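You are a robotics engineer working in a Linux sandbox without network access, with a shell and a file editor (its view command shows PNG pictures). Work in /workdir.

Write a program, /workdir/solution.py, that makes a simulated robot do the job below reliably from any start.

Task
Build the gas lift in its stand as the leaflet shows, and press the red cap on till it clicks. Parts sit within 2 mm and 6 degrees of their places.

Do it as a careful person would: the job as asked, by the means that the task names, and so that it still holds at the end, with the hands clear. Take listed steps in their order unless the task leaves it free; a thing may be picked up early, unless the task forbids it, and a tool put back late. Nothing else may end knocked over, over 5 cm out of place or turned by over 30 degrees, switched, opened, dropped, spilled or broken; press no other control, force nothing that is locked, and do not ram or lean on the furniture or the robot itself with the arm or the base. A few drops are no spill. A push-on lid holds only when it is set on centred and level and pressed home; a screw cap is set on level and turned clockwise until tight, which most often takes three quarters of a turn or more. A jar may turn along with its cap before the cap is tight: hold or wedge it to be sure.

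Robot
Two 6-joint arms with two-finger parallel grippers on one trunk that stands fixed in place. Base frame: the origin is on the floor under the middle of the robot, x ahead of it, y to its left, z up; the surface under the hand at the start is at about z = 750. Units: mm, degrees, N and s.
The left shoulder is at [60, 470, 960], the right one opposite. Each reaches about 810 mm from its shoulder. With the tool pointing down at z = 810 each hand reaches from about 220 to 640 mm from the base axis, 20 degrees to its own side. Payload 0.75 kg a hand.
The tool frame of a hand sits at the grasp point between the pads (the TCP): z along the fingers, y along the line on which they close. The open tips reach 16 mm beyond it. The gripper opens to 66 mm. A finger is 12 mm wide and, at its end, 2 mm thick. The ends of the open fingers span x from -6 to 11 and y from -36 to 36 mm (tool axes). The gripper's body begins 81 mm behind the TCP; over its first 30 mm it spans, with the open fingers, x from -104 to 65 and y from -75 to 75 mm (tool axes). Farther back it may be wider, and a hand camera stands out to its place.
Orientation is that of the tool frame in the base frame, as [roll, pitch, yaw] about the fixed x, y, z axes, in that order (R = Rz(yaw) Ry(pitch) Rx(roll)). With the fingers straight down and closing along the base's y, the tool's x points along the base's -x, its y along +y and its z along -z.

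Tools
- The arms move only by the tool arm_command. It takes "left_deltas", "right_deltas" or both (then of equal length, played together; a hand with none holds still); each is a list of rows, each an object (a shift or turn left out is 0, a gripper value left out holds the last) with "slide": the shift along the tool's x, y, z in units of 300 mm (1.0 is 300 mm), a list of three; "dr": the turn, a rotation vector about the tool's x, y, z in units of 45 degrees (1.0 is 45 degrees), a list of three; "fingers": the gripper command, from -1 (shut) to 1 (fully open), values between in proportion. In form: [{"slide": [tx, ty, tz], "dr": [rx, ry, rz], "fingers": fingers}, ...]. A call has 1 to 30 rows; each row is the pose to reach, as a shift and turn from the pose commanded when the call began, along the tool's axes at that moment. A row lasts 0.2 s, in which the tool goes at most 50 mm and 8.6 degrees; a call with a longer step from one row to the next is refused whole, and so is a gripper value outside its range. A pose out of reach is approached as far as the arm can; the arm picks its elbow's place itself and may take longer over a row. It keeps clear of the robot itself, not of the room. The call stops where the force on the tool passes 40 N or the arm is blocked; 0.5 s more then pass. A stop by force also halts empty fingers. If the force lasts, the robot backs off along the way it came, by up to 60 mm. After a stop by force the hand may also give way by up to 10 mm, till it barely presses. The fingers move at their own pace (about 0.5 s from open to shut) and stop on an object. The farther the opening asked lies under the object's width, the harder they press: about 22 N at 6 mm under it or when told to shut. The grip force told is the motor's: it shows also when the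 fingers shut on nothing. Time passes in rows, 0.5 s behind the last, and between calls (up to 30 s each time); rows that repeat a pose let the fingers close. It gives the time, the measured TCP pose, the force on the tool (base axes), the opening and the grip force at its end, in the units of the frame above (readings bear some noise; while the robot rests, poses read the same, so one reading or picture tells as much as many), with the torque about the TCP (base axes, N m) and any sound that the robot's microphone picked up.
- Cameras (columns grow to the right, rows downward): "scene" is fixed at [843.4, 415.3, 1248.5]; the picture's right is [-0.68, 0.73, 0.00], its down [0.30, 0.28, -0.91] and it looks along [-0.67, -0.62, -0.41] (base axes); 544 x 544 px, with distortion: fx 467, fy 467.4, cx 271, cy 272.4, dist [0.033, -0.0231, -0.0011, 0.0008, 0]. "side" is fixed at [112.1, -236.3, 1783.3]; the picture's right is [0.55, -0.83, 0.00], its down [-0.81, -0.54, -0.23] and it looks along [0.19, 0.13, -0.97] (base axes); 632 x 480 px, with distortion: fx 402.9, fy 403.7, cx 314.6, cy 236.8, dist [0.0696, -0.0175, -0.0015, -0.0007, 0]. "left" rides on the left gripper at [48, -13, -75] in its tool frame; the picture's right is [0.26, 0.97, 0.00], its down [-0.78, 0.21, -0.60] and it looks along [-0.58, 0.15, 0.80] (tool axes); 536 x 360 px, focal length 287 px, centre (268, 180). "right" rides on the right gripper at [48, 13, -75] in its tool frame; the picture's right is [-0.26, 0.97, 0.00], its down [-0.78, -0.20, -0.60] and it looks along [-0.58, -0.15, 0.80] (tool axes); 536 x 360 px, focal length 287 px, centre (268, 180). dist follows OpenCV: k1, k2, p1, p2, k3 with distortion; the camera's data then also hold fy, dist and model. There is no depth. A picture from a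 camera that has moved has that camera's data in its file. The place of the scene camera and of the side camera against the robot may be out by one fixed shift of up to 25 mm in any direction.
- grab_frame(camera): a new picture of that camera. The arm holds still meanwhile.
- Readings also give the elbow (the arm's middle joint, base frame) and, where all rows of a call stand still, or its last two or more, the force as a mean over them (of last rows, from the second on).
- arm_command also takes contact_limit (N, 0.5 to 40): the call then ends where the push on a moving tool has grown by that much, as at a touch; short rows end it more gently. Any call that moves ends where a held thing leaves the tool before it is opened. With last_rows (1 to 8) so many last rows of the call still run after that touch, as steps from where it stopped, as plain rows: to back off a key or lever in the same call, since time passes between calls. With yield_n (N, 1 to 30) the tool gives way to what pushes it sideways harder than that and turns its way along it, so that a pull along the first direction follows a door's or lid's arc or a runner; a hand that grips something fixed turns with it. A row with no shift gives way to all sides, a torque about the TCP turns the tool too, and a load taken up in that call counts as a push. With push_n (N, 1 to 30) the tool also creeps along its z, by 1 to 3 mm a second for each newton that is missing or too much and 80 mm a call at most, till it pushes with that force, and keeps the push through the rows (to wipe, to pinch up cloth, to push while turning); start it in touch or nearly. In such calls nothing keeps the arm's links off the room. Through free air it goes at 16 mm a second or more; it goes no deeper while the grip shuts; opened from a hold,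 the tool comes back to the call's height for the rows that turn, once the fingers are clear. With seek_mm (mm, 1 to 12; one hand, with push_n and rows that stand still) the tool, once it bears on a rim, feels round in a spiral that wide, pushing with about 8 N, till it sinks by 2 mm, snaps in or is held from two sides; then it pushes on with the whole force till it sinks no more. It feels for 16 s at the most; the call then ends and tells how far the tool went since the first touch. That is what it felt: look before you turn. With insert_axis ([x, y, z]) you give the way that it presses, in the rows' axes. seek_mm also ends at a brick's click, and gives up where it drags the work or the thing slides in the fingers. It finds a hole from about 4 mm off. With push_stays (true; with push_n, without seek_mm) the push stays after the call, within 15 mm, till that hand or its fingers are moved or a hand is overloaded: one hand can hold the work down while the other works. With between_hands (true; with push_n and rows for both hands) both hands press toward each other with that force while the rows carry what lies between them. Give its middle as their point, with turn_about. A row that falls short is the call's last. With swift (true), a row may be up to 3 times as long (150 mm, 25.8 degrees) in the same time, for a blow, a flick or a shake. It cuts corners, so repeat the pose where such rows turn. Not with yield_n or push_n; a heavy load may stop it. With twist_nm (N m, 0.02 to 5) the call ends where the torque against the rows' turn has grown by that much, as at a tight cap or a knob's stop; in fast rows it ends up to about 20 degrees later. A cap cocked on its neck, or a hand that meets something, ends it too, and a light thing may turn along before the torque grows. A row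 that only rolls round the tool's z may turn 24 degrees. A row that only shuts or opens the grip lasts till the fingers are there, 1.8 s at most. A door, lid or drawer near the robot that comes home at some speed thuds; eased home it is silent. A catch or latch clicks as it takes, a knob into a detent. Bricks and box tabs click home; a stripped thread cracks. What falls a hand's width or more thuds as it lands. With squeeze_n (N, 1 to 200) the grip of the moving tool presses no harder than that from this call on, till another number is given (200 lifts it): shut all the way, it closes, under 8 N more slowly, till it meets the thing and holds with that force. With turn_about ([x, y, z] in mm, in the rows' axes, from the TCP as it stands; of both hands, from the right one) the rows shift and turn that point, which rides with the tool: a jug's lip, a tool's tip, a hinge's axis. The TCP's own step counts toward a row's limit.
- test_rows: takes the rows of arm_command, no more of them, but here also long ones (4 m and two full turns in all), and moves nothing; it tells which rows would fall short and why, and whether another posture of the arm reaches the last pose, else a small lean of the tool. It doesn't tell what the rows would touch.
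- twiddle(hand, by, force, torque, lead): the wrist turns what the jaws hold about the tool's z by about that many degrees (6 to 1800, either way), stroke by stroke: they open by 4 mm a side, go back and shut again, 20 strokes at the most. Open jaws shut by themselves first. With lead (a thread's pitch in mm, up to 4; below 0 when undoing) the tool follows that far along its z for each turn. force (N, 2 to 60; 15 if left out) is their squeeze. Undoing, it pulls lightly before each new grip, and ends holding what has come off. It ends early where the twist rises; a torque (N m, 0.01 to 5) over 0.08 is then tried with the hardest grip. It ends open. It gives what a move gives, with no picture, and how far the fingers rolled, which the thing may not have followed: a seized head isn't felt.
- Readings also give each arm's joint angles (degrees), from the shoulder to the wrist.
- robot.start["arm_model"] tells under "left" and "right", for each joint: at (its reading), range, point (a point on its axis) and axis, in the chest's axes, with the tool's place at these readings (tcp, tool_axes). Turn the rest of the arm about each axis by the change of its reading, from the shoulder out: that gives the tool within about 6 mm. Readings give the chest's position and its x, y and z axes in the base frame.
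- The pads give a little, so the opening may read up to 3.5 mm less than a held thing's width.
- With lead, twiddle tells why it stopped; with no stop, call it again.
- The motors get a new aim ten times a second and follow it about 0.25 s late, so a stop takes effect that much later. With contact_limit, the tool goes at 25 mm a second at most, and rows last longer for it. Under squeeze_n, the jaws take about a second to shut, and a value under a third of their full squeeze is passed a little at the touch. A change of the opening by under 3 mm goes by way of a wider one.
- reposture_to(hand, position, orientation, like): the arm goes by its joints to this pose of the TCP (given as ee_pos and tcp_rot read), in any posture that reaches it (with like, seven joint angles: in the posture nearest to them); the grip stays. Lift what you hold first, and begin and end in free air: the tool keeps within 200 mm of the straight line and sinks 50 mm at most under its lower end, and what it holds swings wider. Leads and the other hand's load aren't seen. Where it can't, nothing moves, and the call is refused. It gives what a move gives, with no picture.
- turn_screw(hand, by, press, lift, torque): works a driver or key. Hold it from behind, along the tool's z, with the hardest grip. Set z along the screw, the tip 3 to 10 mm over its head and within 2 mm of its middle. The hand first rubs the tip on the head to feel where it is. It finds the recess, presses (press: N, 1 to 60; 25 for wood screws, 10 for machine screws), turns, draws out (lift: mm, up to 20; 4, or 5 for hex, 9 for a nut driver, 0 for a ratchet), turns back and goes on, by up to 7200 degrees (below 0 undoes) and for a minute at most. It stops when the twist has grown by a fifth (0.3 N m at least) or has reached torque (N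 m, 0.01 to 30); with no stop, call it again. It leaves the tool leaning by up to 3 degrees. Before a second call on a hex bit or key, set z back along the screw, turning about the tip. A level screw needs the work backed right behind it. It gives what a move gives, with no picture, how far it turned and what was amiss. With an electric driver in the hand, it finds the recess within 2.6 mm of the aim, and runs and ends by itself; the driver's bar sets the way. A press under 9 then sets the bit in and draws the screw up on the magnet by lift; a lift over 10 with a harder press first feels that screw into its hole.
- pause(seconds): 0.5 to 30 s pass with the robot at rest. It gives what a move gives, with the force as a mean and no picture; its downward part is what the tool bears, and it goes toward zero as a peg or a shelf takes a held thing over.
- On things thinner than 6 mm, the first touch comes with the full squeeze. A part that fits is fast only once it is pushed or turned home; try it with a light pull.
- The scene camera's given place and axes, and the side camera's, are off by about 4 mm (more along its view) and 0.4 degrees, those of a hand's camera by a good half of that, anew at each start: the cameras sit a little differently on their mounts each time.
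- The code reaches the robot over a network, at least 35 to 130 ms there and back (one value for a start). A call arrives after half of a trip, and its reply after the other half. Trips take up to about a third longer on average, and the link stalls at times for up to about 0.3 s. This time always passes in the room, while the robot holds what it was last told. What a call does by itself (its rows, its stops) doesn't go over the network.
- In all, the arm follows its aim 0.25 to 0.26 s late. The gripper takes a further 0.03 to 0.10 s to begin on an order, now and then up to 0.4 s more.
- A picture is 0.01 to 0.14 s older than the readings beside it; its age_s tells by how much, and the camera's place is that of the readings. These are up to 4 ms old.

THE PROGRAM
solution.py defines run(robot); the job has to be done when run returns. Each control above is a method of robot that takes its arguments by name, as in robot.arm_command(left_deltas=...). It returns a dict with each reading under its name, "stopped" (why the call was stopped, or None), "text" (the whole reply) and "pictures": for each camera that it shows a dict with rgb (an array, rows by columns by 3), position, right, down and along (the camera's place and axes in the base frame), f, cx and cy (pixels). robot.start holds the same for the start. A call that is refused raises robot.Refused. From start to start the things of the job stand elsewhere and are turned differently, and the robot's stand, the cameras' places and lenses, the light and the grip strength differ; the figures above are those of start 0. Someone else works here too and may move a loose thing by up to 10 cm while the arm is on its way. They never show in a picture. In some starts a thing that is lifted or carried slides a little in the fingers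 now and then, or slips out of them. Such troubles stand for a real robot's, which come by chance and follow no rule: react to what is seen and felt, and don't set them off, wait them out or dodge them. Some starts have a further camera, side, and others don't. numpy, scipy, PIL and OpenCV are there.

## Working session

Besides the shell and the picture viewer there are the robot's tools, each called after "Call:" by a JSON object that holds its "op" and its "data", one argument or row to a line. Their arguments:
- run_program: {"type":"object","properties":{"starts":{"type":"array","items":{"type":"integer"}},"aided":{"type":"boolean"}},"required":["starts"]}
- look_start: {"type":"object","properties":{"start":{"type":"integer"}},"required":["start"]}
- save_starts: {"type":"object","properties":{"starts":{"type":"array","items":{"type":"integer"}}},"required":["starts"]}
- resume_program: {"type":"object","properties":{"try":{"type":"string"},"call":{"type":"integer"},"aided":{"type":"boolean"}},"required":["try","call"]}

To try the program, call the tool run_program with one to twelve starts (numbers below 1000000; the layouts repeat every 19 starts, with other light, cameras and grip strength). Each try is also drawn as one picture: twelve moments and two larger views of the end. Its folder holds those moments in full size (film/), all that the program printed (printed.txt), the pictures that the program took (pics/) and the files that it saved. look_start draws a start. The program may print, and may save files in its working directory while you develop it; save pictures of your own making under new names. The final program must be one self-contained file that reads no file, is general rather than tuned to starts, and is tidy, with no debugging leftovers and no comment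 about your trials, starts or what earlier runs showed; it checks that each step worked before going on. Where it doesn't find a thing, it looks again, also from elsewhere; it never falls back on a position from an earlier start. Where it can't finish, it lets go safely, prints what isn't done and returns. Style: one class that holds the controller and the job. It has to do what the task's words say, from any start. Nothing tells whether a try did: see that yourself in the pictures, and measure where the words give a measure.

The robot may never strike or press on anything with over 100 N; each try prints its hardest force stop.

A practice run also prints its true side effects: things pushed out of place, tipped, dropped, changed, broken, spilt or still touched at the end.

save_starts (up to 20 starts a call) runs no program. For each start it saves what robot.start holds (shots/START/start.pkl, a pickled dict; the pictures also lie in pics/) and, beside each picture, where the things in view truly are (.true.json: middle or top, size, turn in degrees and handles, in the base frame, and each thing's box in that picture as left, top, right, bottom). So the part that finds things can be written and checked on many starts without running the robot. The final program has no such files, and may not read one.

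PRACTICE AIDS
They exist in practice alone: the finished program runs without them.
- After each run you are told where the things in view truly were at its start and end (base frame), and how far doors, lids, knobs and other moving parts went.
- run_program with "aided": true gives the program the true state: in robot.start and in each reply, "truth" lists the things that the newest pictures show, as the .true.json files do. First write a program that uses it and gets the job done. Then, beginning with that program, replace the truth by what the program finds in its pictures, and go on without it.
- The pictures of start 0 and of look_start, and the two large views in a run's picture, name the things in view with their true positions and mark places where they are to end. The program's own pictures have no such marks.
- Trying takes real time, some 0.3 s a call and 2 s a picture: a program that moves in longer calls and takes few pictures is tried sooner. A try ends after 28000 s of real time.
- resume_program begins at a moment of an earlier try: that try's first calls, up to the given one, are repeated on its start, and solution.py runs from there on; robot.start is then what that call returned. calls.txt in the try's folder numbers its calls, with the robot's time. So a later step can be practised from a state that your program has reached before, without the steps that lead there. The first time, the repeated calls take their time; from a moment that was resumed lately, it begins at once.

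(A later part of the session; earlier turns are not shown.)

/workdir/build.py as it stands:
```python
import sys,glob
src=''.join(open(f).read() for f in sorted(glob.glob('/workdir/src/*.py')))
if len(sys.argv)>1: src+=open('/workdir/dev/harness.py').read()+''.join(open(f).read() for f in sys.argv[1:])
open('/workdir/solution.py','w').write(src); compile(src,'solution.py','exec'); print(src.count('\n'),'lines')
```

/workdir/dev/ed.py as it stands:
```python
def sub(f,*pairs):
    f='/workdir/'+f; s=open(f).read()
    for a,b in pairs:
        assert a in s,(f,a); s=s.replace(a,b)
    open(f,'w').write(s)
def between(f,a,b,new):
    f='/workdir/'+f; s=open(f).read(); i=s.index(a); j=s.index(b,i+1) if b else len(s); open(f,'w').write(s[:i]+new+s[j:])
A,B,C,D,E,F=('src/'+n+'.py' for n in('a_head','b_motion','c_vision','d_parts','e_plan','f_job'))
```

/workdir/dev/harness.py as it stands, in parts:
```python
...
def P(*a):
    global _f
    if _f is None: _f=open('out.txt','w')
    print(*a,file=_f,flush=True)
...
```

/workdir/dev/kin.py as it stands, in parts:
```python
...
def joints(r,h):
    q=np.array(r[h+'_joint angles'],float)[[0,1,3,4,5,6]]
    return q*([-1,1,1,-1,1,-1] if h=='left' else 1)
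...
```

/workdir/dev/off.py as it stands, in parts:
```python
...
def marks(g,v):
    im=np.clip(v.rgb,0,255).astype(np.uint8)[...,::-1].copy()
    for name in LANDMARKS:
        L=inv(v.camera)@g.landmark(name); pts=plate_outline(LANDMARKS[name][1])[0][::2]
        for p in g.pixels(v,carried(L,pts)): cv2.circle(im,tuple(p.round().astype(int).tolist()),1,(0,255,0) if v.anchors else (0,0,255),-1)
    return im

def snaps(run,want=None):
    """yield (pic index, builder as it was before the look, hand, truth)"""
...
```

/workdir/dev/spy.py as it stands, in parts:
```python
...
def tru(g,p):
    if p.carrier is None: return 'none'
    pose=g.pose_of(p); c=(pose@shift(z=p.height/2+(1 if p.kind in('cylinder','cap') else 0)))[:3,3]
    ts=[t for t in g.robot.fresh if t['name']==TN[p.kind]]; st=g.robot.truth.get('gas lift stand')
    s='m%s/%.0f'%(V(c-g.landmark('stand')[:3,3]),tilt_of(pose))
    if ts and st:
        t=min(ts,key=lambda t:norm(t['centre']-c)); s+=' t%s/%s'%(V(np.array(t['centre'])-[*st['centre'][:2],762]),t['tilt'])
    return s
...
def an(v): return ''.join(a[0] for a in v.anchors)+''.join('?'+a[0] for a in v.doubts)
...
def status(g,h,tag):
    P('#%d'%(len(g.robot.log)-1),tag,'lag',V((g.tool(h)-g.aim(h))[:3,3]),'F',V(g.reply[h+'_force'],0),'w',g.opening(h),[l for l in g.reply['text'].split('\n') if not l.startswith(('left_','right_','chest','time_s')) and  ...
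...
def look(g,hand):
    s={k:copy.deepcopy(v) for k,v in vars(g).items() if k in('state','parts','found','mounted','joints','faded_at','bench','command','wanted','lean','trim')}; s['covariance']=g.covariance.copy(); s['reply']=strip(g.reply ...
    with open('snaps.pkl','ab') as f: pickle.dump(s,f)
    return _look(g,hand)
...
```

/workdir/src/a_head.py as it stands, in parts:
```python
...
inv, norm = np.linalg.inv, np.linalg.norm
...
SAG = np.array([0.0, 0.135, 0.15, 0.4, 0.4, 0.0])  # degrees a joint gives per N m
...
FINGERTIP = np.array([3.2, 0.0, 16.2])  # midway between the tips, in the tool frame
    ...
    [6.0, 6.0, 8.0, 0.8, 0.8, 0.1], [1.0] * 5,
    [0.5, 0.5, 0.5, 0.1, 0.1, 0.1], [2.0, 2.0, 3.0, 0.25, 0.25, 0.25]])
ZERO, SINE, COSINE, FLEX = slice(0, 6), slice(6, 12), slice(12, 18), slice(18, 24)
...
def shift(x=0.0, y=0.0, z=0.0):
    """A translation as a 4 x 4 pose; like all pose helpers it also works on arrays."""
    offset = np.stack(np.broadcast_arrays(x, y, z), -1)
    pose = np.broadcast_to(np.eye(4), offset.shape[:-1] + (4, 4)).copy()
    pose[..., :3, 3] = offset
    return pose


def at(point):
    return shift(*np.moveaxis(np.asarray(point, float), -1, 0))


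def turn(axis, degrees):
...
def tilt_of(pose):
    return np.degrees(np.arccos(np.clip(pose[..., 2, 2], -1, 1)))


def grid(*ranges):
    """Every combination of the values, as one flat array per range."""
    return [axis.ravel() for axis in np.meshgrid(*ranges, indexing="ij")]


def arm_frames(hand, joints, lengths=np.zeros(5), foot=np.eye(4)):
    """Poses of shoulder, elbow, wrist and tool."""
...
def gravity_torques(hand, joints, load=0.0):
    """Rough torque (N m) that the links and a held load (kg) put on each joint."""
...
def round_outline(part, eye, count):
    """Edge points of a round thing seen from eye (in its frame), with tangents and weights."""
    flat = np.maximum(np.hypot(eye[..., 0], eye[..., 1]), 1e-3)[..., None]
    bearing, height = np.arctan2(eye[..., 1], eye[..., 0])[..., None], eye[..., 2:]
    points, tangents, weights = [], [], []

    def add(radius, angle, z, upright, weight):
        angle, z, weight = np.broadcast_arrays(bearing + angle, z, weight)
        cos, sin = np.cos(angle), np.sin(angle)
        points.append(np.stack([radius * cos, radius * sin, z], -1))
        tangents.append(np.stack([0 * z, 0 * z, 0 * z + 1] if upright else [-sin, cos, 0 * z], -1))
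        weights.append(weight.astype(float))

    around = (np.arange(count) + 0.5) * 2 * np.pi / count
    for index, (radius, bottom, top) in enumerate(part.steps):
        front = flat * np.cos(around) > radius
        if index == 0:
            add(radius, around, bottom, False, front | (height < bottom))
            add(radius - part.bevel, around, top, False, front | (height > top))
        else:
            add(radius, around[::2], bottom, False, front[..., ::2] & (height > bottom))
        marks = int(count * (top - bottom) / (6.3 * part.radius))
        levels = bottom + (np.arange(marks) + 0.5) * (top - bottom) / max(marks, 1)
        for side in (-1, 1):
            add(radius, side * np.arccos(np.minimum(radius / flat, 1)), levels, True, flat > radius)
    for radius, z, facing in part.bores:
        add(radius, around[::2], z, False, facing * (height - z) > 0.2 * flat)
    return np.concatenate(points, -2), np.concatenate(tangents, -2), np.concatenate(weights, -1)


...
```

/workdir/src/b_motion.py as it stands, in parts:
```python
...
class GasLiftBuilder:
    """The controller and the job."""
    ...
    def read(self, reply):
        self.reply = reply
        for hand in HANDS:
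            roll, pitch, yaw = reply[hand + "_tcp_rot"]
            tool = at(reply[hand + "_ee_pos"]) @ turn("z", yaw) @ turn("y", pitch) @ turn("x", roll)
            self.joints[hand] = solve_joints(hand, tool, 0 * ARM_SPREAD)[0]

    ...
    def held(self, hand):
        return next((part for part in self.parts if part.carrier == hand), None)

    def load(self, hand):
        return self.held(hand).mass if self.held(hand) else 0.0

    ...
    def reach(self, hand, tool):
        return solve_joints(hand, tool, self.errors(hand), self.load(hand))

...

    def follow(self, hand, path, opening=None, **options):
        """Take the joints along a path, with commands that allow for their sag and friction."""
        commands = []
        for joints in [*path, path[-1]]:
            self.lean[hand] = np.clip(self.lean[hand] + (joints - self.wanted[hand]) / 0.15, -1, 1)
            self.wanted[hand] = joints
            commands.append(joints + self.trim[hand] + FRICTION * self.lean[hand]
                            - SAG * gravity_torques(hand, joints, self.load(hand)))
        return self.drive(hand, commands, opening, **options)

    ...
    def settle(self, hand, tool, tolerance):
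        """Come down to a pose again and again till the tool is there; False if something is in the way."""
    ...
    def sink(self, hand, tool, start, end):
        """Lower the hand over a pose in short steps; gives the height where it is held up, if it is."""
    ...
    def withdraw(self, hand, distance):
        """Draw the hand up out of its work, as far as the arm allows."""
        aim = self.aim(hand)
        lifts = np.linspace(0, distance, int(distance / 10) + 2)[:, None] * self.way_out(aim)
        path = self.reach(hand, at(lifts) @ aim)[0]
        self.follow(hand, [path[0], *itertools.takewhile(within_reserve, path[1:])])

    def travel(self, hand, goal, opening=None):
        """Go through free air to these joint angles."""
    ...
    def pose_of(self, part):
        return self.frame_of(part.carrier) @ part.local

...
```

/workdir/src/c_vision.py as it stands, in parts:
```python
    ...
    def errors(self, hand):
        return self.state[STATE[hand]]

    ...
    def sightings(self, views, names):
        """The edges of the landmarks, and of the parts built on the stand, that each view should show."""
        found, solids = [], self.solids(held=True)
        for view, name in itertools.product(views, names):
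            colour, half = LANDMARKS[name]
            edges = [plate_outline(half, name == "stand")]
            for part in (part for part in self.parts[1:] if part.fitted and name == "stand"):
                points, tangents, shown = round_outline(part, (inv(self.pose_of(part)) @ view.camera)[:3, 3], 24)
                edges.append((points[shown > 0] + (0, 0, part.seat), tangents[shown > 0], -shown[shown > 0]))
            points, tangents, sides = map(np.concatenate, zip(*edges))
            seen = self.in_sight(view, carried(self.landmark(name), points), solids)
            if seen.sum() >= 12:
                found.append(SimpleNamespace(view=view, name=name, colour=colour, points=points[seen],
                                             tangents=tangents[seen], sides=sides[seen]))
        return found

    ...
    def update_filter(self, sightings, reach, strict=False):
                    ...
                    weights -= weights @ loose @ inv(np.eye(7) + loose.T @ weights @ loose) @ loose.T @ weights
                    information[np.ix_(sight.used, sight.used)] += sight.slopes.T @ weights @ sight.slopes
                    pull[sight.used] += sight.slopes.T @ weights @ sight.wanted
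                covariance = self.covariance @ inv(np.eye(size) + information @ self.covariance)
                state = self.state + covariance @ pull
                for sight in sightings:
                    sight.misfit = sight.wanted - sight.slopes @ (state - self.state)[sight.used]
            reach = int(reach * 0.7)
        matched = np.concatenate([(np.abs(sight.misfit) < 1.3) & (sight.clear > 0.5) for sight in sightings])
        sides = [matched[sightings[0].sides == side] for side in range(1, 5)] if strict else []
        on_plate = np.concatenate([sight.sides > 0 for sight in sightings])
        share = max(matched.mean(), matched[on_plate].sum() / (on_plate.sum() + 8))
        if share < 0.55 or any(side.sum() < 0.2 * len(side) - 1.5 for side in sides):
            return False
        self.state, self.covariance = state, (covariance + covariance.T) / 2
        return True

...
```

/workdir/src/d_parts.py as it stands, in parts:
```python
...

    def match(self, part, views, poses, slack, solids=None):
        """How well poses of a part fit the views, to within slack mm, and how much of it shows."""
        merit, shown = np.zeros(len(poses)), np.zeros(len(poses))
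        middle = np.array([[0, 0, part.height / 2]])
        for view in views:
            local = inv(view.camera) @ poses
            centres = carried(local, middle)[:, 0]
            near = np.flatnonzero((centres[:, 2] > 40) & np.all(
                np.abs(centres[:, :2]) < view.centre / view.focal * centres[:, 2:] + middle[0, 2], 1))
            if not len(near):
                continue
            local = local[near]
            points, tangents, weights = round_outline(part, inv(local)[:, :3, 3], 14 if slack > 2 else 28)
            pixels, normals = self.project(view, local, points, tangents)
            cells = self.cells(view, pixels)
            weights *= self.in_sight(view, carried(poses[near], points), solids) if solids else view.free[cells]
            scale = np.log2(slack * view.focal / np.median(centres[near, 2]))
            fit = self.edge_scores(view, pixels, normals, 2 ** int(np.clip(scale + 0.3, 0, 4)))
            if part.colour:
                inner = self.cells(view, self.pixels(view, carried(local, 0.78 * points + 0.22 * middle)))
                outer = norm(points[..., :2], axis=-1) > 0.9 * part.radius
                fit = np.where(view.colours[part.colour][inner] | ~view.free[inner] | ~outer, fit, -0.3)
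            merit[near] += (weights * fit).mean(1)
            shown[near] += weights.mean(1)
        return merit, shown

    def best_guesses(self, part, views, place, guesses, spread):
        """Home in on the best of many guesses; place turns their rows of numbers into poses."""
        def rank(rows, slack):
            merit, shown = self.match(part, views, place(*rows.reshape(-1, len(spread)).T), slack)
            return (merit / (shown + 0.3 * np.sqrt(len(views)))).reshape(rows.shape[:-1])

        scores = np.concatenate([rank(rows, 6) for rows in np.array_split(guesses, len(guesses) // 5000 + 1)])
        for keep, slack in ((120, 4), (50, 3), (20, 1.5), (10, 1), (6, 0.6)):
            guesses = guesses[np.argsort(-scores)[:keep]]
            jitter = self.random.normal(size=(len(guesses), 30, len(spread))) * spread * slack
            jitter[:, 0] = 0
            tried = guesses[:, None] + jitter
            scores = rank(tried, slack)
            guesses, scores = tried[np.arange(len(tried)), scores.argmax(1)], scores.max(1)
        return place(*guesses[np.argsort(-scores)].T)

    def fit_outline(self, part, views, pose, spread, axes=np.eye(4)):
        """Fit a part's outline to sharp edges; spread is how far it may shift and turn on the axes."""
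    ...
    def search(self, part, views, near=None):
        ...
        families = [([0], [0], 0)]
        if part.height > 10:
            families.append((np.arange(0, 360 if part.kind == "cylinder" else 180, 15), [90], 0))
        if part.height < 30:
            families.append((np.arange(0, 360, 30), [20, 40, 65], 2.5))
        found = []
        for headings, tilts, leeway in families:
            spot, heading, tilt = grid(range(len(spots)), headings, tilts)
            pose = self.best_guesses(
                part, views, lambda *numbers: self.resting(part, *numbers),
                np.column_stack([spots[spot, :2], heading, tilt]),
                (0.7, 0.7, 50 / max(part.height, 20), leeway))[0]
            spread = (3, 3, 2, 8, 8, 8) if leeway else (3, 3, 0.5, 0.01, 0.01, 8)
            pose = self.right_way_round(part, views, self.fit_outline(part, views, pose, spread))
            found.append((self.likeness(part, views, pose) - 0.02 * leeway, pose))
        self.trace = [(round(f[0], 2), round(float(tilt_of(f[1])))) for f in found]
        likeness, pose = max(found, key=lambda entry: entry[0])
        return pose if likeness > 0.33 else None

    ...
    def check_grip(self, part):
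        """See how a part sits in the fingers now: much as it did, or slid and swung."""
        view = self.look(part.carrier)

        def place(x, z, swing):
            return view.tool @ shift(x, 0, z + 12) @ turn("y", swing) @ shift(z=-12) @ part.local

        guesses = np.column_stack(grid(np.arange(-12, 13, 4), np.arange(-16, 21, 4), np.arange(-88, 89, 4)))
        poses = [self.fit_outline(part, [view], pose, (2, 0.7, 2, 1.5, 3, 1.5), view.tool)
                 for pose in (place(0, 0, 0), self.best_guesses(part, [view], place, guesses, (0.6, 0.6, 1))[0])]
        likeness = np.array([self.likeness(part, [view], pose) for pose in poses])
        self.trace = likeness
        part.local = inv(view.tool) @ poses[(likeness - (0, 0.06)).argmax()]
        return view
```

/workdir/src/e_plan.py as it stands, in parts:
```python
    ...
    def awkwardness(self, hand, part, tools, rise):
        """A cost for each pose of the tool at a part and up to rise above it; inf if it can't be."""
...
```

```bash
cd /workdir && tail -32 runs/015_start13/out.txt | cut -c1-220; tail -30 runs/015_start13/calls.txt | cut -c1-120
```

```text
#238 p59 sink 6..0 -> None F[4.2 1.8 3.5 3.5 3.1 4.7] lag[0.3 0.3 0.4]
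#241 p60 cg [0.7 0.7] w48.0 [37.4 0.7 107][-18.8 -0.3] m[23.2 -191.9 110.4]/1 t[27 -190 110]/1 bs
#243 p61 cg [0.72 0.72] w48.0 [37.2 0.4 107.3][-18.8 -0.2] m[0.9 0.2 263.1]/1 t[1 0 263]/0 
#246 p62 cg [0.72 0.72] w48.0 [37.1 0.3 107.4][-18.7 -0.2] m[0.2 0.3 252.9]/0 t[0 0 253]/1 
#287 p62 sink 149..-12 -> -1.3 F[1.4 1.9 1.1 0.7 2.6 6.1] lag[1.8 1.7 6.8]
#294 p64 seated True [0.6 0.62 0.52 -1.88 0.3 0.4 0.26] m[0 0 105]/0 t[1 1 105]/0
#294 p64 === red cap right pitch -10  q[34 24 116 -10 30 41]
#296 p65 confirm 0.51 m[39.6 -259.2 9.9]/0 t[45 -256 9]/0 b 
#298 p66 confirm 0.42 m[39.7 -259.2 9.8]/0 t[45 -256 9]/0 b 
#302 p66 sink 6..0 -> None F[3.6 2.8 3.7 3.7 3.2 3.4] lag[0.3 -0.6 -0.6]
#305 p67 cg [0.04 0.34] w20.5 [-10.8 -1.8 23.7][27.8 0.4] m[48.9 -262.3 56.3]/38 t[44 -258 59]/0 b
#307 p68 cg [0.44 0.46] w20.5 [-10.7 -2.2 23.7][27.5 0.2] m[-0.5 1.2 216.4]/1 t[-3 7 226]/38 s?b
#309 p69 cg [0.45 0.6] w20.5 [-12.2 -2.6 28.6][34.6 0.1] m[-1.1 1.2 190]/7 t[-2 6 205]/38 s?b
#320 p69 sink 23..-12 -> None F[3.3 3.6 3.6 3.2 4.5 6.4] lag[1.2 0.7 4.9]
#320 p69 lower TROUBLE there is nothing under the red cap [0.45 0.6]
#324 p70 cg [0.06 0.47] w20.5 [-3.3 -1.7 36.9][20.7 0.6] m[-4.2 -467.7 353.8]/29 t[0 -466 369]/2 
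#326 p71 cg [0.5 0.49] w20.4 [-3.2 -1.2 35.8][21.7 0.6] m[1.4 1.4 216.4]/1 t[4 -1 234]/31 bs
#328 p72 cg [0.54 0.55] w20.4 [-3.2 -1.2 35.4][22.1 0.4] m[0.3 1.2 194.8]/0 t[3 -2 212]/32 bs
#338 p72 sink 23..-12 -> -10.1 F[3 3.8 3.6 3.9 4.3 8.9] lag[1.8 1.8 1.9]
#339 4 lag [2.1 2.7 5.6] F [5 5 11] w 20.4 []
#340 8 lag [2.4 3.9 9.2] F [5 5 14] w 20.4 []
#341 12 lag [2.8 4.4 13] F [5 5 16] w 20.4 []
#342 16 lag [3.3 5.2 16.7] F [4 4 16] w 20.4 []
#343 20 lag [3.7 5.8 20.1] F [3 3 16] w 20.0 []
#344 24 lag [4.4 6.7 22.9] F [3 3 20] w 19.6 []
#345 28 lag [5.2 7.5 26.6] F [1 1 21] w 19.5 []
#346 32 lag [5.8 8.3 29.6] F [4 4 24] w 19.4 []
#347 36 lag [5.8 8.7 32.5] F [3 3 24] w 19.4 []
#348 40 lag [6.1 9.1 34.6] F [2 1 26] w 19.4 []
#349 p73 cg [0.37 0.68] w19.4 [4.3 -0.4 17.9][9.2 0.5] m[7.6 8.1 179.3]/16 t[7 8 182]/16 bs
#356 p75 seated True [0.77 -0.37 -0.54 2.32 0.29 2.48 2.37] m[0 0 177.5]/0 t[0 0 179]/0
cpu 89.454352995
330 611.0 s arm_command
331 612.0 s arm_command
332 613.0 s arm_command
333 614.0 s arm_command
334 615.0 s arm_command
335 616.1 s arm_command
336 617.1 s arm_command
337 618.1 s arm_command
338 619.1 s arm_command
339 620.3 s arm_command
340 621.5 s arm_command
341 622.8 s arm_command
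342 624.0 s arm_command
343 625.2 s arm_command
344 626.4 s arm_command
345 627.7 s arm_command
346 628.9 s arm_command
347 630.1 s arm_command
348 631.3 s arm_command
349 631.4 s grab_frame
350 633.6 s arm_command
351 634.8 s arm_command
352 637.0 s arm_command
353 643.5 s arm_command
354 643.6 s grab_frame
355 647.3 s arm_command
356 647.4 s grab_frame
357 649.4 s arm_command
358 650.7 s arm_command
359 655.9 s arm_command
```

View /workdir/start0/pics/000_scene.png

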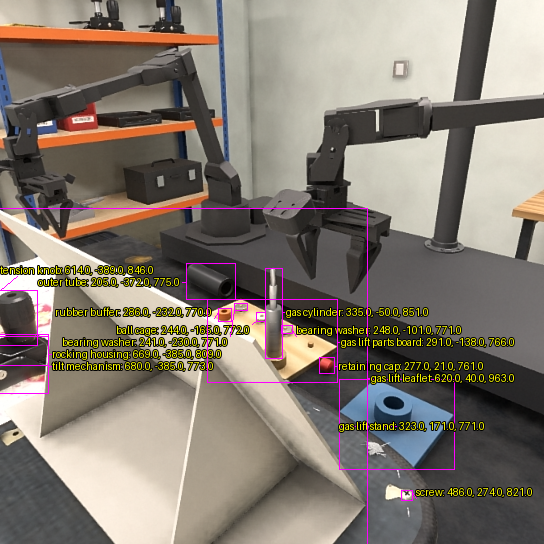

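```bash
cd /workdir && cat > dev/resume.py <<'EOF'
"""resume.py RUN PIC -> writes dev/_snap.py that restores the builder as it was before that picture"""
import sys,pickle,base64,zlib
run,want=sys.argv[1],int(sys.argv[2]); f=open(run+'/snaps.pkl','rb')
log=pickle.load(open(run+'/log.pkl','rb')); calls=[i for i,(n,kw,r) in enumerate(log) if n=='grab_frame']
for k in range(want+1): s=pickle.load(f)
open('/workdir/dev/_snap.py','w').write('''import base64,zlib
def restored(rec):
    s=pickle.loads(zlib.decompress(base64.b64decode(%r))); rec.start=s['reply']; g=GasLiftBuilder(rec)
    for new,old in zip(g.parts,s.pop('parts')): new.carrier,new.local,new.fitted=old.carrier,old.local,old.fitted
    vars(g).update(s); g.troubled=False; g.adrift=set(); return g
'''%base64.b64encode(zlib.compress(pickle.dumps(s))))
print('call',calls[want])
EOF
cat > dev/t3.py <<'EOF'
exec(open('/workdir/dev/off.py').read())
run='runs/015_start13'; log=pickle.load(open(run+'/log.pkl','rb'))
for k,g,h,t in snaps(run,[73]):
    q=g.joints[h]; print(h,q)
    for F in (10,22):
        dq=SAG*(gravity_torques(h,q,-F/9.81)-gravity_torques(h,q,0)); print(F,dq,(arm_frames(h,q+dq)[3]-arm_frames(h,q)[3])[:3,3])
    print('actual',q-g.wanted[h], 'flex',g.errors(h)[FLEX])
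EOF
python dev/t3.py; python dev/resume.py runs/015_start13 75; N=1 Z=200 python dev/show.py runs/015_start13 66 67 74 75
```

```text
right [ 49.24  32.87  67.4   23.36  65.15 107.03]
10 [ 0.   -0.76 -0.52  0.28 -0.17  0.  ] [ 1.29  2.6  11.12]
22 [ 0.   -1.67 -1.15  0.62 -0.38  0.  ] [ 2.64  5.47 24.61]
actual [-0.36 -2.3  -1.79  1.73 -0.21 -0.59] flex [0.   0.04 0.02 0.35 0.14 0.  ]
call 356
```

View /workdir/my/a.png

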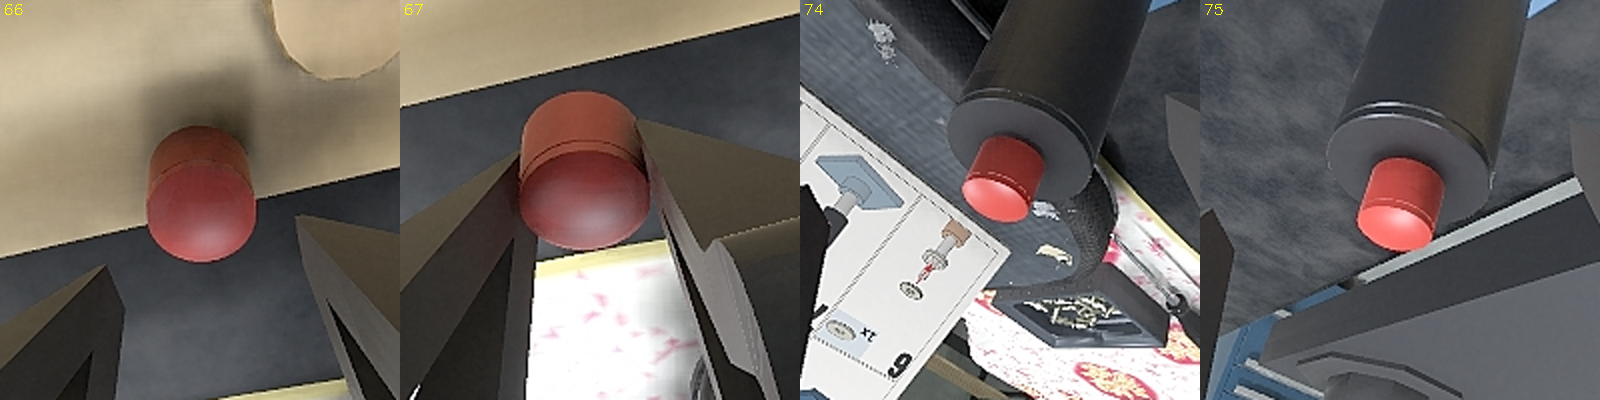

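```bash
cd /workdir && python - <<'EOF'
exec(open('dev/ed.py').read())
sub(B,('def follow(self, hand, path, opening=None, **options):\n        """Take the joints along a path, with commands that allow for their sag and friction."""',
 'def follow(self, hand, path, opening=None, push=0.0, **options):\n        """Take the joints along a path, allowing for their sag and friction; push (N) is downward."""'),
 ('- SAG * gravity_torques(hand, joints, self.load(hand)))','- SAG * gravity_torques(hand, joints, self.load(hand) - push / 9.81))'))
EOF
cat > dev/e15.py <<'EOF'
def main(rec):
    g=restored(rec); hand='right'; g.look(hand); cap=g.parts[-1]
    top=g.pose_of(cap)@shift(z=19+2)
    pitch,spin=grid((-10,0,10),np.arange(0,360,10))
    tools=top@turn('z',spin)@turn('y',180+pitch)@at(-FINGERTIP)
    c=g.awkwardness(hand,cap,tools,50); tool=tools[c.argmin()]; P(c.min(),pitch[c.argmin()],g.reach(hand,tool))
    g.travel(hand,g.reach(hand,shift(z=30)@tool)[0],0)
    g.look(hand); tool=g.pose_of(cap)@shift(z=21)@inv(top)@tool
    g.settle(hand,shift(z=8)@tool,1.1); v=g.look(hand); P(an(v))
    r=g.sink(hand,tool,8,-10); status(g,hand,'touch')
    for F in range(4,60,4):
        s=g.follow(hand,[g.wanted[hand]],push=F); status(g,hand,F)
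        if F in(20,36): g.look(hand); P(tru(g,cap))
        if s or 'click' in g.reply['text']: break
    g.look(hand); P(tru(g,cap))
    g.withdraw(hand,50); status(g,hand,'up'); g.look(hand); P(tru(g,cap)); P(g.robot.fresh)
EOF
python build.py dev/spy.py dev/_snap.py dev/e15.py
```

```text
1487 lines
```

Call:
{"op": "resume_program", "data": {
  "try": "015_start13",
  "call": 356,
  "aided": true
}}

```text
start 13: the program ran to its end; ended at 677 s after 28 calls; force stops 0; side effects: none; picture: runs/016_start13/film.png
truly, at the start (base frame, mm): gas lift stand middle [363.0, -4.0, 771.0], turned 174.0 degrees; gas cylinder middle [376.0, -137.0, 851.0], turned -89.0 degrees; rubber buffer middle [251.0, -17.0, 758.0], turned 134.0 degrees; bearing washer middle [292.0, -193.0, 771.0], turned -89.0 degrees; ball cage middle [293.0, -258.0, 772.0], turned -89.0 degrees; bearing washer middle [294.0, -323.0, 771.0], turned -89.0 degrees; outer tube middle [393.0, -192.0, 825.0], turned 178.0 degrees; retaining cap middle [408.0, -259.0, 771.0], turned -7.0 degrees; gas lift parts board middle [337.0, -228.0, 766.0], turned -89.0 degrees; screw middle [536.0, 174.0, 821.0], turned -90.0 degrees; gas lift leaflet middle [670.0, -60.0, 963.0], turned -90.0 degrees; flat screwdriver middle [718.0, -292.0, 764.0], turned 6.0 degrees; tension knob middle [664.0, -489.0, 846.0], turned to 720.0 degrees (shut 0.0, open 2160.0); chair seat middle [728.0, -18.0, 790.0], turned -90.0 degrees; rocking housing middle [719.0, -485.0, 809.0], turned to -0.0 degrees (shut 0.0, open 12.0)
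truly, at the end (base frame, mm): gas lift stand middle [363.0, -4.0, 771.0], turned 174.0 degrees; gas cylinder middle [363.0, -4.0, 855.0], turned -100.0 degrees; rubber buffer middle [363.0, -4.0, 884.0], turned 15.0 degrees; bearing washer middle [363.0, -4.0, 917.0], turned -31.0 degrees; ball cage middle [363.0, -4.0, 921.0], turned -37.0 degrees; bearing washer middle [363.0, -4.0, 924.0], turned -180.0 degrees; outer tube middle [363.0, -4.0, 867.0], turned 167.0 degrees; retaining cap middle [363.0, -4.0, 940.0], turned -97.0 degrees; screw middle [536.0, 174.0, 821.0], turned -90.0 degrees; gas lift leaflet middle [670.0, -60.0, 963.0], turned -90.0 degrees; gas lift parts board middle [337.0, -229.0, 766.0], turned -89.0 degrees; chair seat middle [728.0, -18.0, 790.0], turned -90.0 degrees; cross-head screwdriver middle [566.0, 350.0, 764.0], turned -95.0 degrees
truly, parts that move: tension knob turns from 0 (shut) to 2160 (open) degrees: 720 at the start, 720 to 720 on the way, 720 at the end; rocking housing turns from 0 (shut) to 12 (open) degrees: -0 at the start, -0 to -0 on the way, -0 at the end
```

```bash
cd /workdir && cut -c1-600 runs/016_start13/out.txt
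```

```text
0.6360015488495132 -10 (array([58.09, 33.95, 58.42, -1.14, 75.39,  5.66]), True)
s
#9 p2 sink 8..-10 -> 0.6 F[2.9 2.2 2.2 2.3 4.6 5.7] lag[1.2 0.6 3.4]
#9 touch lag [1.2 0.6 3.4] F [6 8 6] w 0.0 []
#10 4 lag [1 -0.5 2.8] F [0 1 4] w 0.0 []
#11 8 lag [0.3 -1.2 2.7] F [-3 -4 5] w 0.0 []
#12 12 lag [0.4 -1 2.2] F [1 4 9] w 0.0 []
#13 16 lag [0.6 -0.9 1] F [5 9 13] w 0.0 ['heard: snap']
#14 20 lag [-0.3 -1.9 1] F [-2 -4 11] w 0.0 []
m[0 0 177.5]/0 t[-1 -2 177]/1
#16 24 lag [-0.2 -1.9 0.9] F [-3 -3 13] w 0.0 []
#17 28 lag [0.1 -1.7 0.9] F [3 6 18] w 0.0 []
#18 32 lag [-0.4 -2.4 0.9] F [-3 -5 17] w 0.0 []
#19 36 lag [-0.3 -2.4 1] F [-3 -2 20] w 0.0 []
m[0 0 177.5]/0 t[-1 -2 177]/2
#21 40 lag [0.3 -1.6 0.5] F [4 7 26] w 0.0 []
#22 44 lag [-0.3 -2.1 0.5] F [-1 -3 24] w 0.0 []
#23 48 lag [0 -2 0.5] F [3 4 30] w 0.0 []
#24 52 lag [0.4 -3 0.7] F [-2 -4 29] w 0.0 []
#25 56 lag [0.6 -2.8 0.7] F [5 7 36] w 0.0 []
m[0 0 177.5]/0 t[0 -3 177]/2
#27 up lag [0.9 -1.3 -0.2] F [-9 -14 -6] w 0.0 []
m[0 0 177.5]/0 t[0 0 178]/0
[{'name': 'gas lift stand', 'centre': [363.0, -4.0, 771.0], 'size': [130.0, 130.0, 42.0], 'yaw': 174.0, 'tilt': 0, 'foot_top_z': [750.0, 792.0]}, {'name': 'gas cylinder', 'centre': [363.0, -4.0, 855.0], 'size': [28.0, 28.0, 179.0], 'yaw': -100.0, 'tilt': 0, 'foot_top_z': [766.0, 945.0]}, {'name': 'rubber buffer', 'centre': [363.0, -4.0, 884.0], 'size': [26.0, 26.0, 16.0], 'yaw': 15.0, 'tilt': 0, 'foot_top_z': [876.0, 892.0]}, {'name': 'bearing washer', 'centre': [363.0, -4.0, 917.0], 'size': [26.0, 26.0, 2.0], 'yaw': -31.0, 'tilt': 0, 'foot_top_z': [916.0, 918.0]}, {'name': 'ball cage', 'centr
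```

```bash
cd /workdir && python - <<'EOF'
import pickle,glob,collections
c=collections.Counter()
for f in glob.glob('runs/*/log.pkl'):
    for n,kw,r in pickle.load(open(f,'rb')):
        if isinstance(r,dict):
            for l in r.get('text','').split('\n'):
                if 'heard' in l: c[(f[5:-8],n,l)]+=1
print(c)
print([k for k in r if not k.startswith(('left','right'))])
exec(open('dev/ed.py').read())
sub(A,('[0.5, 0.5, 0.5, 0.1, 0.1, 0.1], [2.0','[1.0, 1.0, 1.0, 0.25, 0.25, 0.25], [2.0'),
 ('''            add(radius, side * np.arccos(np.minimum(radius / flat, 1)), levels, True, flat > radius)''',
  '''            add(radius, side * np.arccos(np.minimum(radius / flat, 1)), levels, True,
                (flat > radius) * np.minimum(1.5 * flat / np.hypot(flat, height - levels), 1))'''))
sub(C,('''        matched = np.concatenate([(np.abs(sight.misfit) < 1.3) & (sight.clear > 0.5) for sight in sightings])
        sides = [matched[sightings[0].sides == side] for side in range(1, 5)] if strict else []
''','''        gaps = np.concatenate([np.where(sight.clear > 0.5, np.abs(sight.misfit), 9) for sight in sightings])
        matched = gaps < 1.3
        sides = [gaps[sightings[0].sides == side] < 3 for side in range(1, 5)] if strict else []
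'''),('-shown[shown > 0]))','-np.sign(shown[shown > 0])))'))
sub(D,('def match(self, part, views, poses, slack, solids=None):','def match(self, part, views, poses, slack, solids=None):'),
 ('            if part.colour:\n','            if part.colour and not part.carrier:\n'))
EOF
cat > dev/t_grip.py <<'EOF'
exec(open('/workdir/dev/off.py').read())
TN={'tube':'outer tube','cap':'retaining cap','buffer':'rubber buffer','cylinder':'gas cylinder','washer':'bearing washer','cage':'ball cage'}
for run in sys.argv[1:]:
    M=pickle.load(open(run+'/marks.pkl','rb')); want=[m[0] for m in M if m[1]=='g']; prev={}
    for k,g,h,t in snaps(run,want):
        p=g.held(h)
        if k-1 in prev: p.local=prev[k-1]
        L=[]; old=g.match
        def m(part,views,poses,slack,solids=None):
            r=old(part,views,poses,slack,solids)
            if solids: L.extend('%.2f/%.2f@%.0f'%(a/(b+.05),b,tilt_of(q)) for a,b,q in zip(*r,poses))
            return r
        g.match=m; g.check_grip(p); prev[k]=p.local; pose=g.pose_of(p); c=(pose@shift(z=p.height/2))[:3,3]
        ts=[x for x in t if x['name']==TN[p.kind]]; x=min(ts,key=lambda x:norm(x['centre']-c)) if ts else {'tilt':-1}
        print(k,p.kind,*L,'true',x['tilt'],'BAD' if abs(tilt_of(pose)-x['tilt'])>4 else '')
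EOF
python dev/t_grip.py runs/015_start2 runs/015_start13 | column -c 200
```

```text
Traceback (most recent call last):
  File "<stdin>", line 4, in <module>
ValueError: too many values to unpack (expected 3)
bash: column: command not found
Exception ignored on flushing sys.stdout:
BrokenPipeError: [Errno 32] Broken pipe
```

```bash
cd /workdir && python - <<'EOF'
import pickle,glob,collections
c=collections.Counter()
for f in glob.glob('runs/01*/log.pkl'):
    for n,kw,r in pickle.load(open(f,'rb')):
        if isinstance(r,dict):
            for l in r.get('text','').split('\n'):
                if 'heard' in l: c[(f[5:-8],n,l)]+=1; R=r
print(c)
print([k for k in R if not k.startswith(('left','right'))],R.get('heard'))
exec(open('dev/ed.py').read())
sub(A,('[0.5, 0.5, 0.5, 0.1, 0.1, 0.1], [2.0','[1.0, 1.0, 1.0, 0.25, 0.25, 0.25], [2.0'),
 ('''            add(radius, side * np.arccos(np.minimum(radius / flat, 1)), levels, True, flat > radius)''',
  '''            add(radius, side * np.arccos(np.minimum(radius / flat, 1)), levels, True,
                (flat > radius) * np.minimum(1.5 * flat / np.hypot(flat, height - levels), 1))'''))
sub(C,('''        matched = np.concatenate([(np.abs(sight.misfit) < 1.3) & (sight.clear > 0.5) for sight in sightings])
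        sides = [matched[sightings[0].sides == side] for side in range(1, 5)] if strict else []
''','''        gaps = np.concatenate([np.where(sight.clear > 0.5, np.abs(sight.misfit), 9) for sight in sightings])
        matched = gaps < 1.3
        sides = [gaps[sightings[0].sides == side] < 3 for side in range(1, 5)] if strict else []
'''),('-shown[shown > 0]))','-np.sign(shown[shown > 0])))'))
sub(D,('            if part.colour:\n','            if part.colour and not part.carrier:\n'))
EOF
python dev/t_grip.py runs/015_start2 runs/015_start13 | paste - - -
```

```text
Counter({('016_start13', 'arm_command', 'heard: snap'): 1, ('012_start13', 'arm_command', 'heard: thud'): 1, ('014_start2', 'arm_command', 'heard: thud'): 1})
['stopped', 'text', 'time_s', 'chest position', 'chest axes', 'heard', 'stopped in row 16 (left hand)', 'truth', 'pictures'] thud
25 cylinder 0.52/0.53@1 0.52/0.53@1 true 1 	26 cylinder 0.62/0.52@0 0.62/0.52@0 true 1 	27 cylinder 0.63/0.51@0 0.63/0.52@0 true 1 
32 buffer 0.72/0.37@2 0.29/0.47@71 true 1 	33 buffer 0.71/0.37@1 0.32/0.49@36 true 2 	34 buffer 0.71/0.37@1 0.57/0.41@18 true 1 
35 buffer 0.68/0.37@14 0.65/0.38@1 true 15 	36 buffer 0.69/0.41@2 0.30/0.51@55 true 1 	37 buffer 0.69/0.37@3 0.41/0.47@8 true 2 
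42 washer 0.71/0.49@0 0.33/0.52@30 true 3 	43 washer 0.74/0.49@2 0.33/0.48@29 true 3 	44 washer 0.72/0.49@0 0.35/0.48@39 true 4 
53 washer 0.65/0.48@26 0.40/0.64@92 true 22 BAD	54 washer 0.74/0.48@1 0.28/0.58@75 true 5 BAD	63 washer 0.66/0.48@27 0.35/0.64@98 true 22 BAD
64 washer 0.74/0.48@0 0.23/0.64@54 true 5 BAD	65 washer 0.72/0.48@0 0.34/0.48@38 true 5 BAD	66 washer 0.70/0.48@0 0.30/0.50@29 true 5 BAD
71 cage 0.64/0.47@1 0.34/0.62@84 true 1 	72 cage 0.59/0.48@0 0.29/0.60@81 true 0 	73 cage 0.57/0.48@0 0.43/0.52@4 true 1 
78 washer 0.77/0.44@1 0.27/0.51@43 true 3 	79 washer 0.69/0.42@0 0.54/0.50@24 true 4 	80 washer 0.71/0.42@0 0.60/0.48@24 true 4 
85 tube 0.62/0.48@1 0.62/0.48@1 true 0 	86 tube 0.08/0.47@15 0.72/0.45@42 true 41 	87 tube 0.11/0.43@4 0.62/0.23@52 true 53 
88 tube 0.06/0.23@5 0.53/0.25@46 true 44 	89 tube 0.46/0.25@107 0.56/0.26@100 true 99 	90 tube 0.24/0.25@62 0.54/0.24@85 true 84 
91 tube 0.48/0.22@88 0.54/0.22@90 true 90 	94 tube 0.31/0.23@89 0.49/0.23@81 true 90 BAD	95 tube 0.44/0.33@2 0.46/0.27@2 true 7 BAD
96 tube 0.43/0.33@4 0.39/0.15@4 true 3 	99 tube 0.64/0.48@0 0.64/0.48@0 true 0 	114 tube 0.65/0.48@1 0.65/0.48@1 true 1 
115 tube 0.32/0.47@14 0.67/0.47@13 true 13 	124 tube 0.69/0.47@16 0.69/0.47@16 true 16 	125 tube 0.69/0.47@1 0.69/0.47@1 true 1 
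126 tube 0.70/0.47@0 0.70/0.47@0 true 0 	131 cap 0.70/0.34@1 0.43/0.54@99 true 0 	132 cap 0.59/0.35@1 0.43/0.48@64 true 1 
133 cap 0.65/0.35@6 0.28/0.49@72 true 6 	134 cap 0.61/0.34@1 0.60/0.39@80 true 1 	135 cap 0.65/0.33@6 0.36/0.44@72 true 6 
136 cap 0.60/0.33@1 0.27/0.46@73 true 1 	137 cap 0.63/0.34@0 0.31/0.45@82 true 0 	138 cap 0.64/0.33@6 0.29/0.49@72 true 6 
139 cap 0.70/0.33@32 0.35/0.38@108 true 32 	140 cap 0.68/0.33@33 0.39/0.35@107 true 32 	25 cylinder 0.64/0.55@0 0.64/0.55@0 true 0 
26 cylinder 0.66/0.58@0 0.66/0.58@0 true 0 	27 cylinder 0.65/0.58@0 0.65/0.58@0 true 0 	32 buffer 0.70/0.43@1 0.36/0.56@48 true 0 
33 buffer 0.72/0.44@0 0.27/0.48@40 true 2 	34 buffer 0.72/0.44@0 0.30/0.55@51 true 2 	39 washer 0.70/0.49@0 0.19/0.50@73 true 1 
40 washer 0.73/0.48@0 0.28/0.51@30 true 1 	41 washer 0.68/0.49@0 0.48/0.51@15 true 2 	46 cage 0.62/0.46@1 0.34/0.59@84 true 2 
47 cage 0.55/0.45@4 0.40/0.59@78 true 2 	48 cage 0.55/0.45@2 0.32/0.60@80 true 5 	53 washer 0.69/0.48@2 0.25/0.58@58 true 3 
54 washer 0.70/0.45@0 0.42/0.50@34 true 3 	55 washer 0.68/0.45@1 0.26/0.40@100 true 4 	60 tube 0.70/0.44@1 0.70/0.44@1 true 1 
61 tube 0.71/0.44@1 0.71/0.44@1 true 0 	62 tube 0.71/0.44@0 0.71/0.44@0 true 1 	67 cap 0.69/0.34@1 0.31/0.37@59 true 0 
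68 cap 0.70/0.34@38 0.36/0.45@103 true 38 	69 cap 0.69/0.34@38 0.39/0.41@98 true 38 	70 cap 0.56/0.34@2 0.41/0.71@61 true 2 
71 cap 0.69/0.32@31 0.34/0.40@92 true 31 	72 cap 0.70/0.32@32 0.24/0.56@99 true 32 	73 cap 0.39/0.33@39 0.44/0.55@130 true 16 BAD
```

```bash
cd /workdir && python - <<'EOF'
exec(open('dev/ed.py').read())
sub(D,('def best_guesses(self, part, views, place, guesses, spread):\n        """Home in on the best of many guesses; place turns their rows of numbers into poses."""',
 'def best_guess(self, part, views, place, guesses, spread, coarse):\n        """Home in from guesses good to coarse mm; place turns their rows of numbers into poses."""'),
 ('rank(rows, 6) for','rank(rows, coarse) for'),
 ('in ((120, 4), (50, 3), (20, 1.5), (10, 1), (6, 0.6)):','in zip((120, 50, 20, 10, 6), np.geomspace(coarse, 0.6, 6)[1:]):'),
 ('return place(*guesses[np.argsort(-scores)].T)','return place(*guesses[scores.argmax()])'),
 ('pose = self.best_guesses(','pose = self.best_guess('),('leeway))[0]','leeway), 6)'))
between(D,'        guesses = np.column_stack(grid(np.arange(-12, 13, 4)','        likeness = np.array','''        size = max(part.height, 40)
        guesses = np.column_stack(grid(np.arange(-12, 13, 3), np.arange(-12, 0.3 * size, 3),
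                                       np.arange(-90, 91, 400 / size)))
        poses = [self.fit_outline(part, [view], pose, (2, 0.7, 2, 1.5, 3, 1.5), view.tool) for pose in (
            place(0, 0, 0), self.best_guess(part, [view], place, guesses, (0.6, 0.6, 120 / size), 1 + size / 50))]
''')
EOF
time python dev/t_grip.py runs/015_start2 runs/015_start13 | paste - - -
```

```text
25 cylinder 0.52/0.53@1 0.52/0.53@1 true 1 	26 cylinder 0.62/0.52@0 0.62/0.52@0 true 1 	27 cylinder 0.63/0.51@0 0.63/0.52@0 true 1 
32 buffer 0.72/0.37@2 0.72/0.37@2 true 1 	33 buffer 0.71/0.37@1 0.71/0.39@1 true 2 	34 buffer 0.71/0.37@1 0.71/0.37@1 true 1 
35 buffer 0.68/0.37@14 0.69/0.37@14 true 15 	36 buffer 0.69/0.41@2 0.69/0.41@2 true 1 	37 buffer 0.69/0.37@3 0.69/0.37@4 true 2 
42 washer 0.71/0.49@0 0.71/0.49@1 true 3 	43 washer 0.74/0.49@2 0.74/0.49@0 true 3 	44 washer 0.72/0.49@0 0.72/0.49@1 true 4 
53 washer 0.65/0.48@26 0.66/0.49@26 true 22 BAD	54 washer 0.74/0.48@1 0.74/0.49@3 true 5 BAD	63 washer 0.66/0.48@27 0.65/0.49@26 true 22 BAD
64 washer 0.74/0.48@0 0.74/0.49@2 true 5 BAD	65 washer 0.72/0.48@0 0.73/0.49@1 true 5 BAD	66 washer 0.70/0.48@0 0.70/0.49@2 true 5 BAD
71 cage 0.64/0.47@1 0.64/0.48@1 true 1 	72 cage 0.59/0.48@0 0.59/0.48@0 true 0 	73 cage 0.57/0.48@0 0.57/0.45@1 true 1 
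78 washer 0.77/0.44@1 0.77/0.48@5 true 3 	79 washer 0.69/0.42@0 0.71/0.44@6 true 4 	80 washer 0.71/0.42@0 0.71/0.44@6 true 4 
85 tube 0.62/0.48@1 0.62/0.48@1 true 0 	86 tube 0.08/0.47@15 0.72/0.45@42 true 41 	87 tube 0.10/0.43@4 0.62/0.23@52 true 53 
88 tube 0.06/0.23@5 0.53/0.25@46 true 44 	89 tube 0.48/0.25@107 0.55/0.25@100 true 99 	90 tube 0.23/0.26@61 0.54/0.23@85 true 84 
91 tube 0.45/0.21@88 0.54/0.21@90 true 90 	94 tube 0.31/0.23@89 0.50/0.35@80 true 90 BAD	95 tube 0.45/0.34@2 0.43/0.34@2 true 7 BAD
96 tube 0.45/0.34@4 0.42/0.34@4 true 3 	99 tube 0.64/0.48@0 0.64/0.48@0 true 0 	114 tube 0.65/0.48@1 0.65/0.48@1 true 1 
115 tube 0.32/0.47@14 0.67/0.47@13 true 13 	124 tube 0.69/0.47@16 0.69/0.47@16 true 16 	125 tube 0.69/0.47@1 0.69/0.47@1 true 1 
126 tube 0.70/0.47@0 0.70/0.47@0 true 0 	131 cap 0.70/0.34@1 0.70/0.34@1 true 0 	132 cap 0.59/0.35@1 0.59/0.39@82 true 1 
133 cap 0.65/0.35@6 0.65/0.35@6 true 6 	134 cap 0.61/0.34@1 0.61/0.34@1 true 1 	135 cap 0.65/0.33@6 0.65/0.33@6 true 6 
136 cap 0.60/0.33@1 0.60/0.37@80 true 1 	137 cap 0.63/0.34@0 0.63/0.34@0 true 0 	138 cap 0.64/0.33@6 0.64/0.33@6 true 6 
139 cap 0.70/0.33@32 0.70/0.33@32 true 32 	140 cap 0.68/0.33@33 0.68/0.33@33 true 32 	25 cylinder 0.64/0.55@0 0.64/0.55@0 true 0 
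26 cylinder 0.66/0.58@0 0.66/0.58@0 true 0 	27 cylinder 0.65/0.58@0 0.65/0.58@0 true 0 	32 buffer 0.70/0.43@1 0.70/0.43@1 true 0 
33 buffer 0.72/0.44@0 0.72/0.44@0 true 2 	34 buffer 0.72/0.44@0 0.72/0.44@0 true 2 	39 washer 0.70/0.49@0 0.72/0.46@3 true 1 
40 washer 0.73/0.48@0 0.73/0.48@0 true 1 	41 washer 0.68/0.49@0 0.68/0.49@1 true 2 	46 cage 0.62/0.46@1 0.61/0.45@2 true 2 
47 cage 0.55/0.45@4 0.55/0.46@1 true 2 	48 cage 0.55/0.45@2 0.58/0.45@7 true 5 	53 washer 0.69/0.48@2 0.70/0.49@1 true 3 
54 washer 0.70/0.45@0 0.71/0.46@3 true 3 	55 washer 0.68/0.45@1 0.69/0.49@3 true 4 	60 tube 0.70/0.44@1 0.70/0.44@1 true 1 
61 tube 0.71/0.44@1 0.71/0.44@1 true 0 	62 tube 0.71/0.44@0 0.71/0.44@0 true 1 	67 cap 0.69/0.34@1 0.69/0.34@0 true 0 
68 cap 0.70/0.34@38 0.70/0.34@38 true 38 	69 cap 0.69/0.34@38 0.69/0.34@38 true 38 	70 cap 0.56/0.34@2 0.55/0.33@2 true 2 
71 cap 0.69/0.32@31 0.69/0.32@31 true 31 	72 cap 0.70/0.32@32 0.70/0.32@32 true 32 	73 cap 0.39/0.33@39 0.67/0.32@17 true 16 
real	0m59.098s
user	1m3.639s
sys	0m3.176s
```

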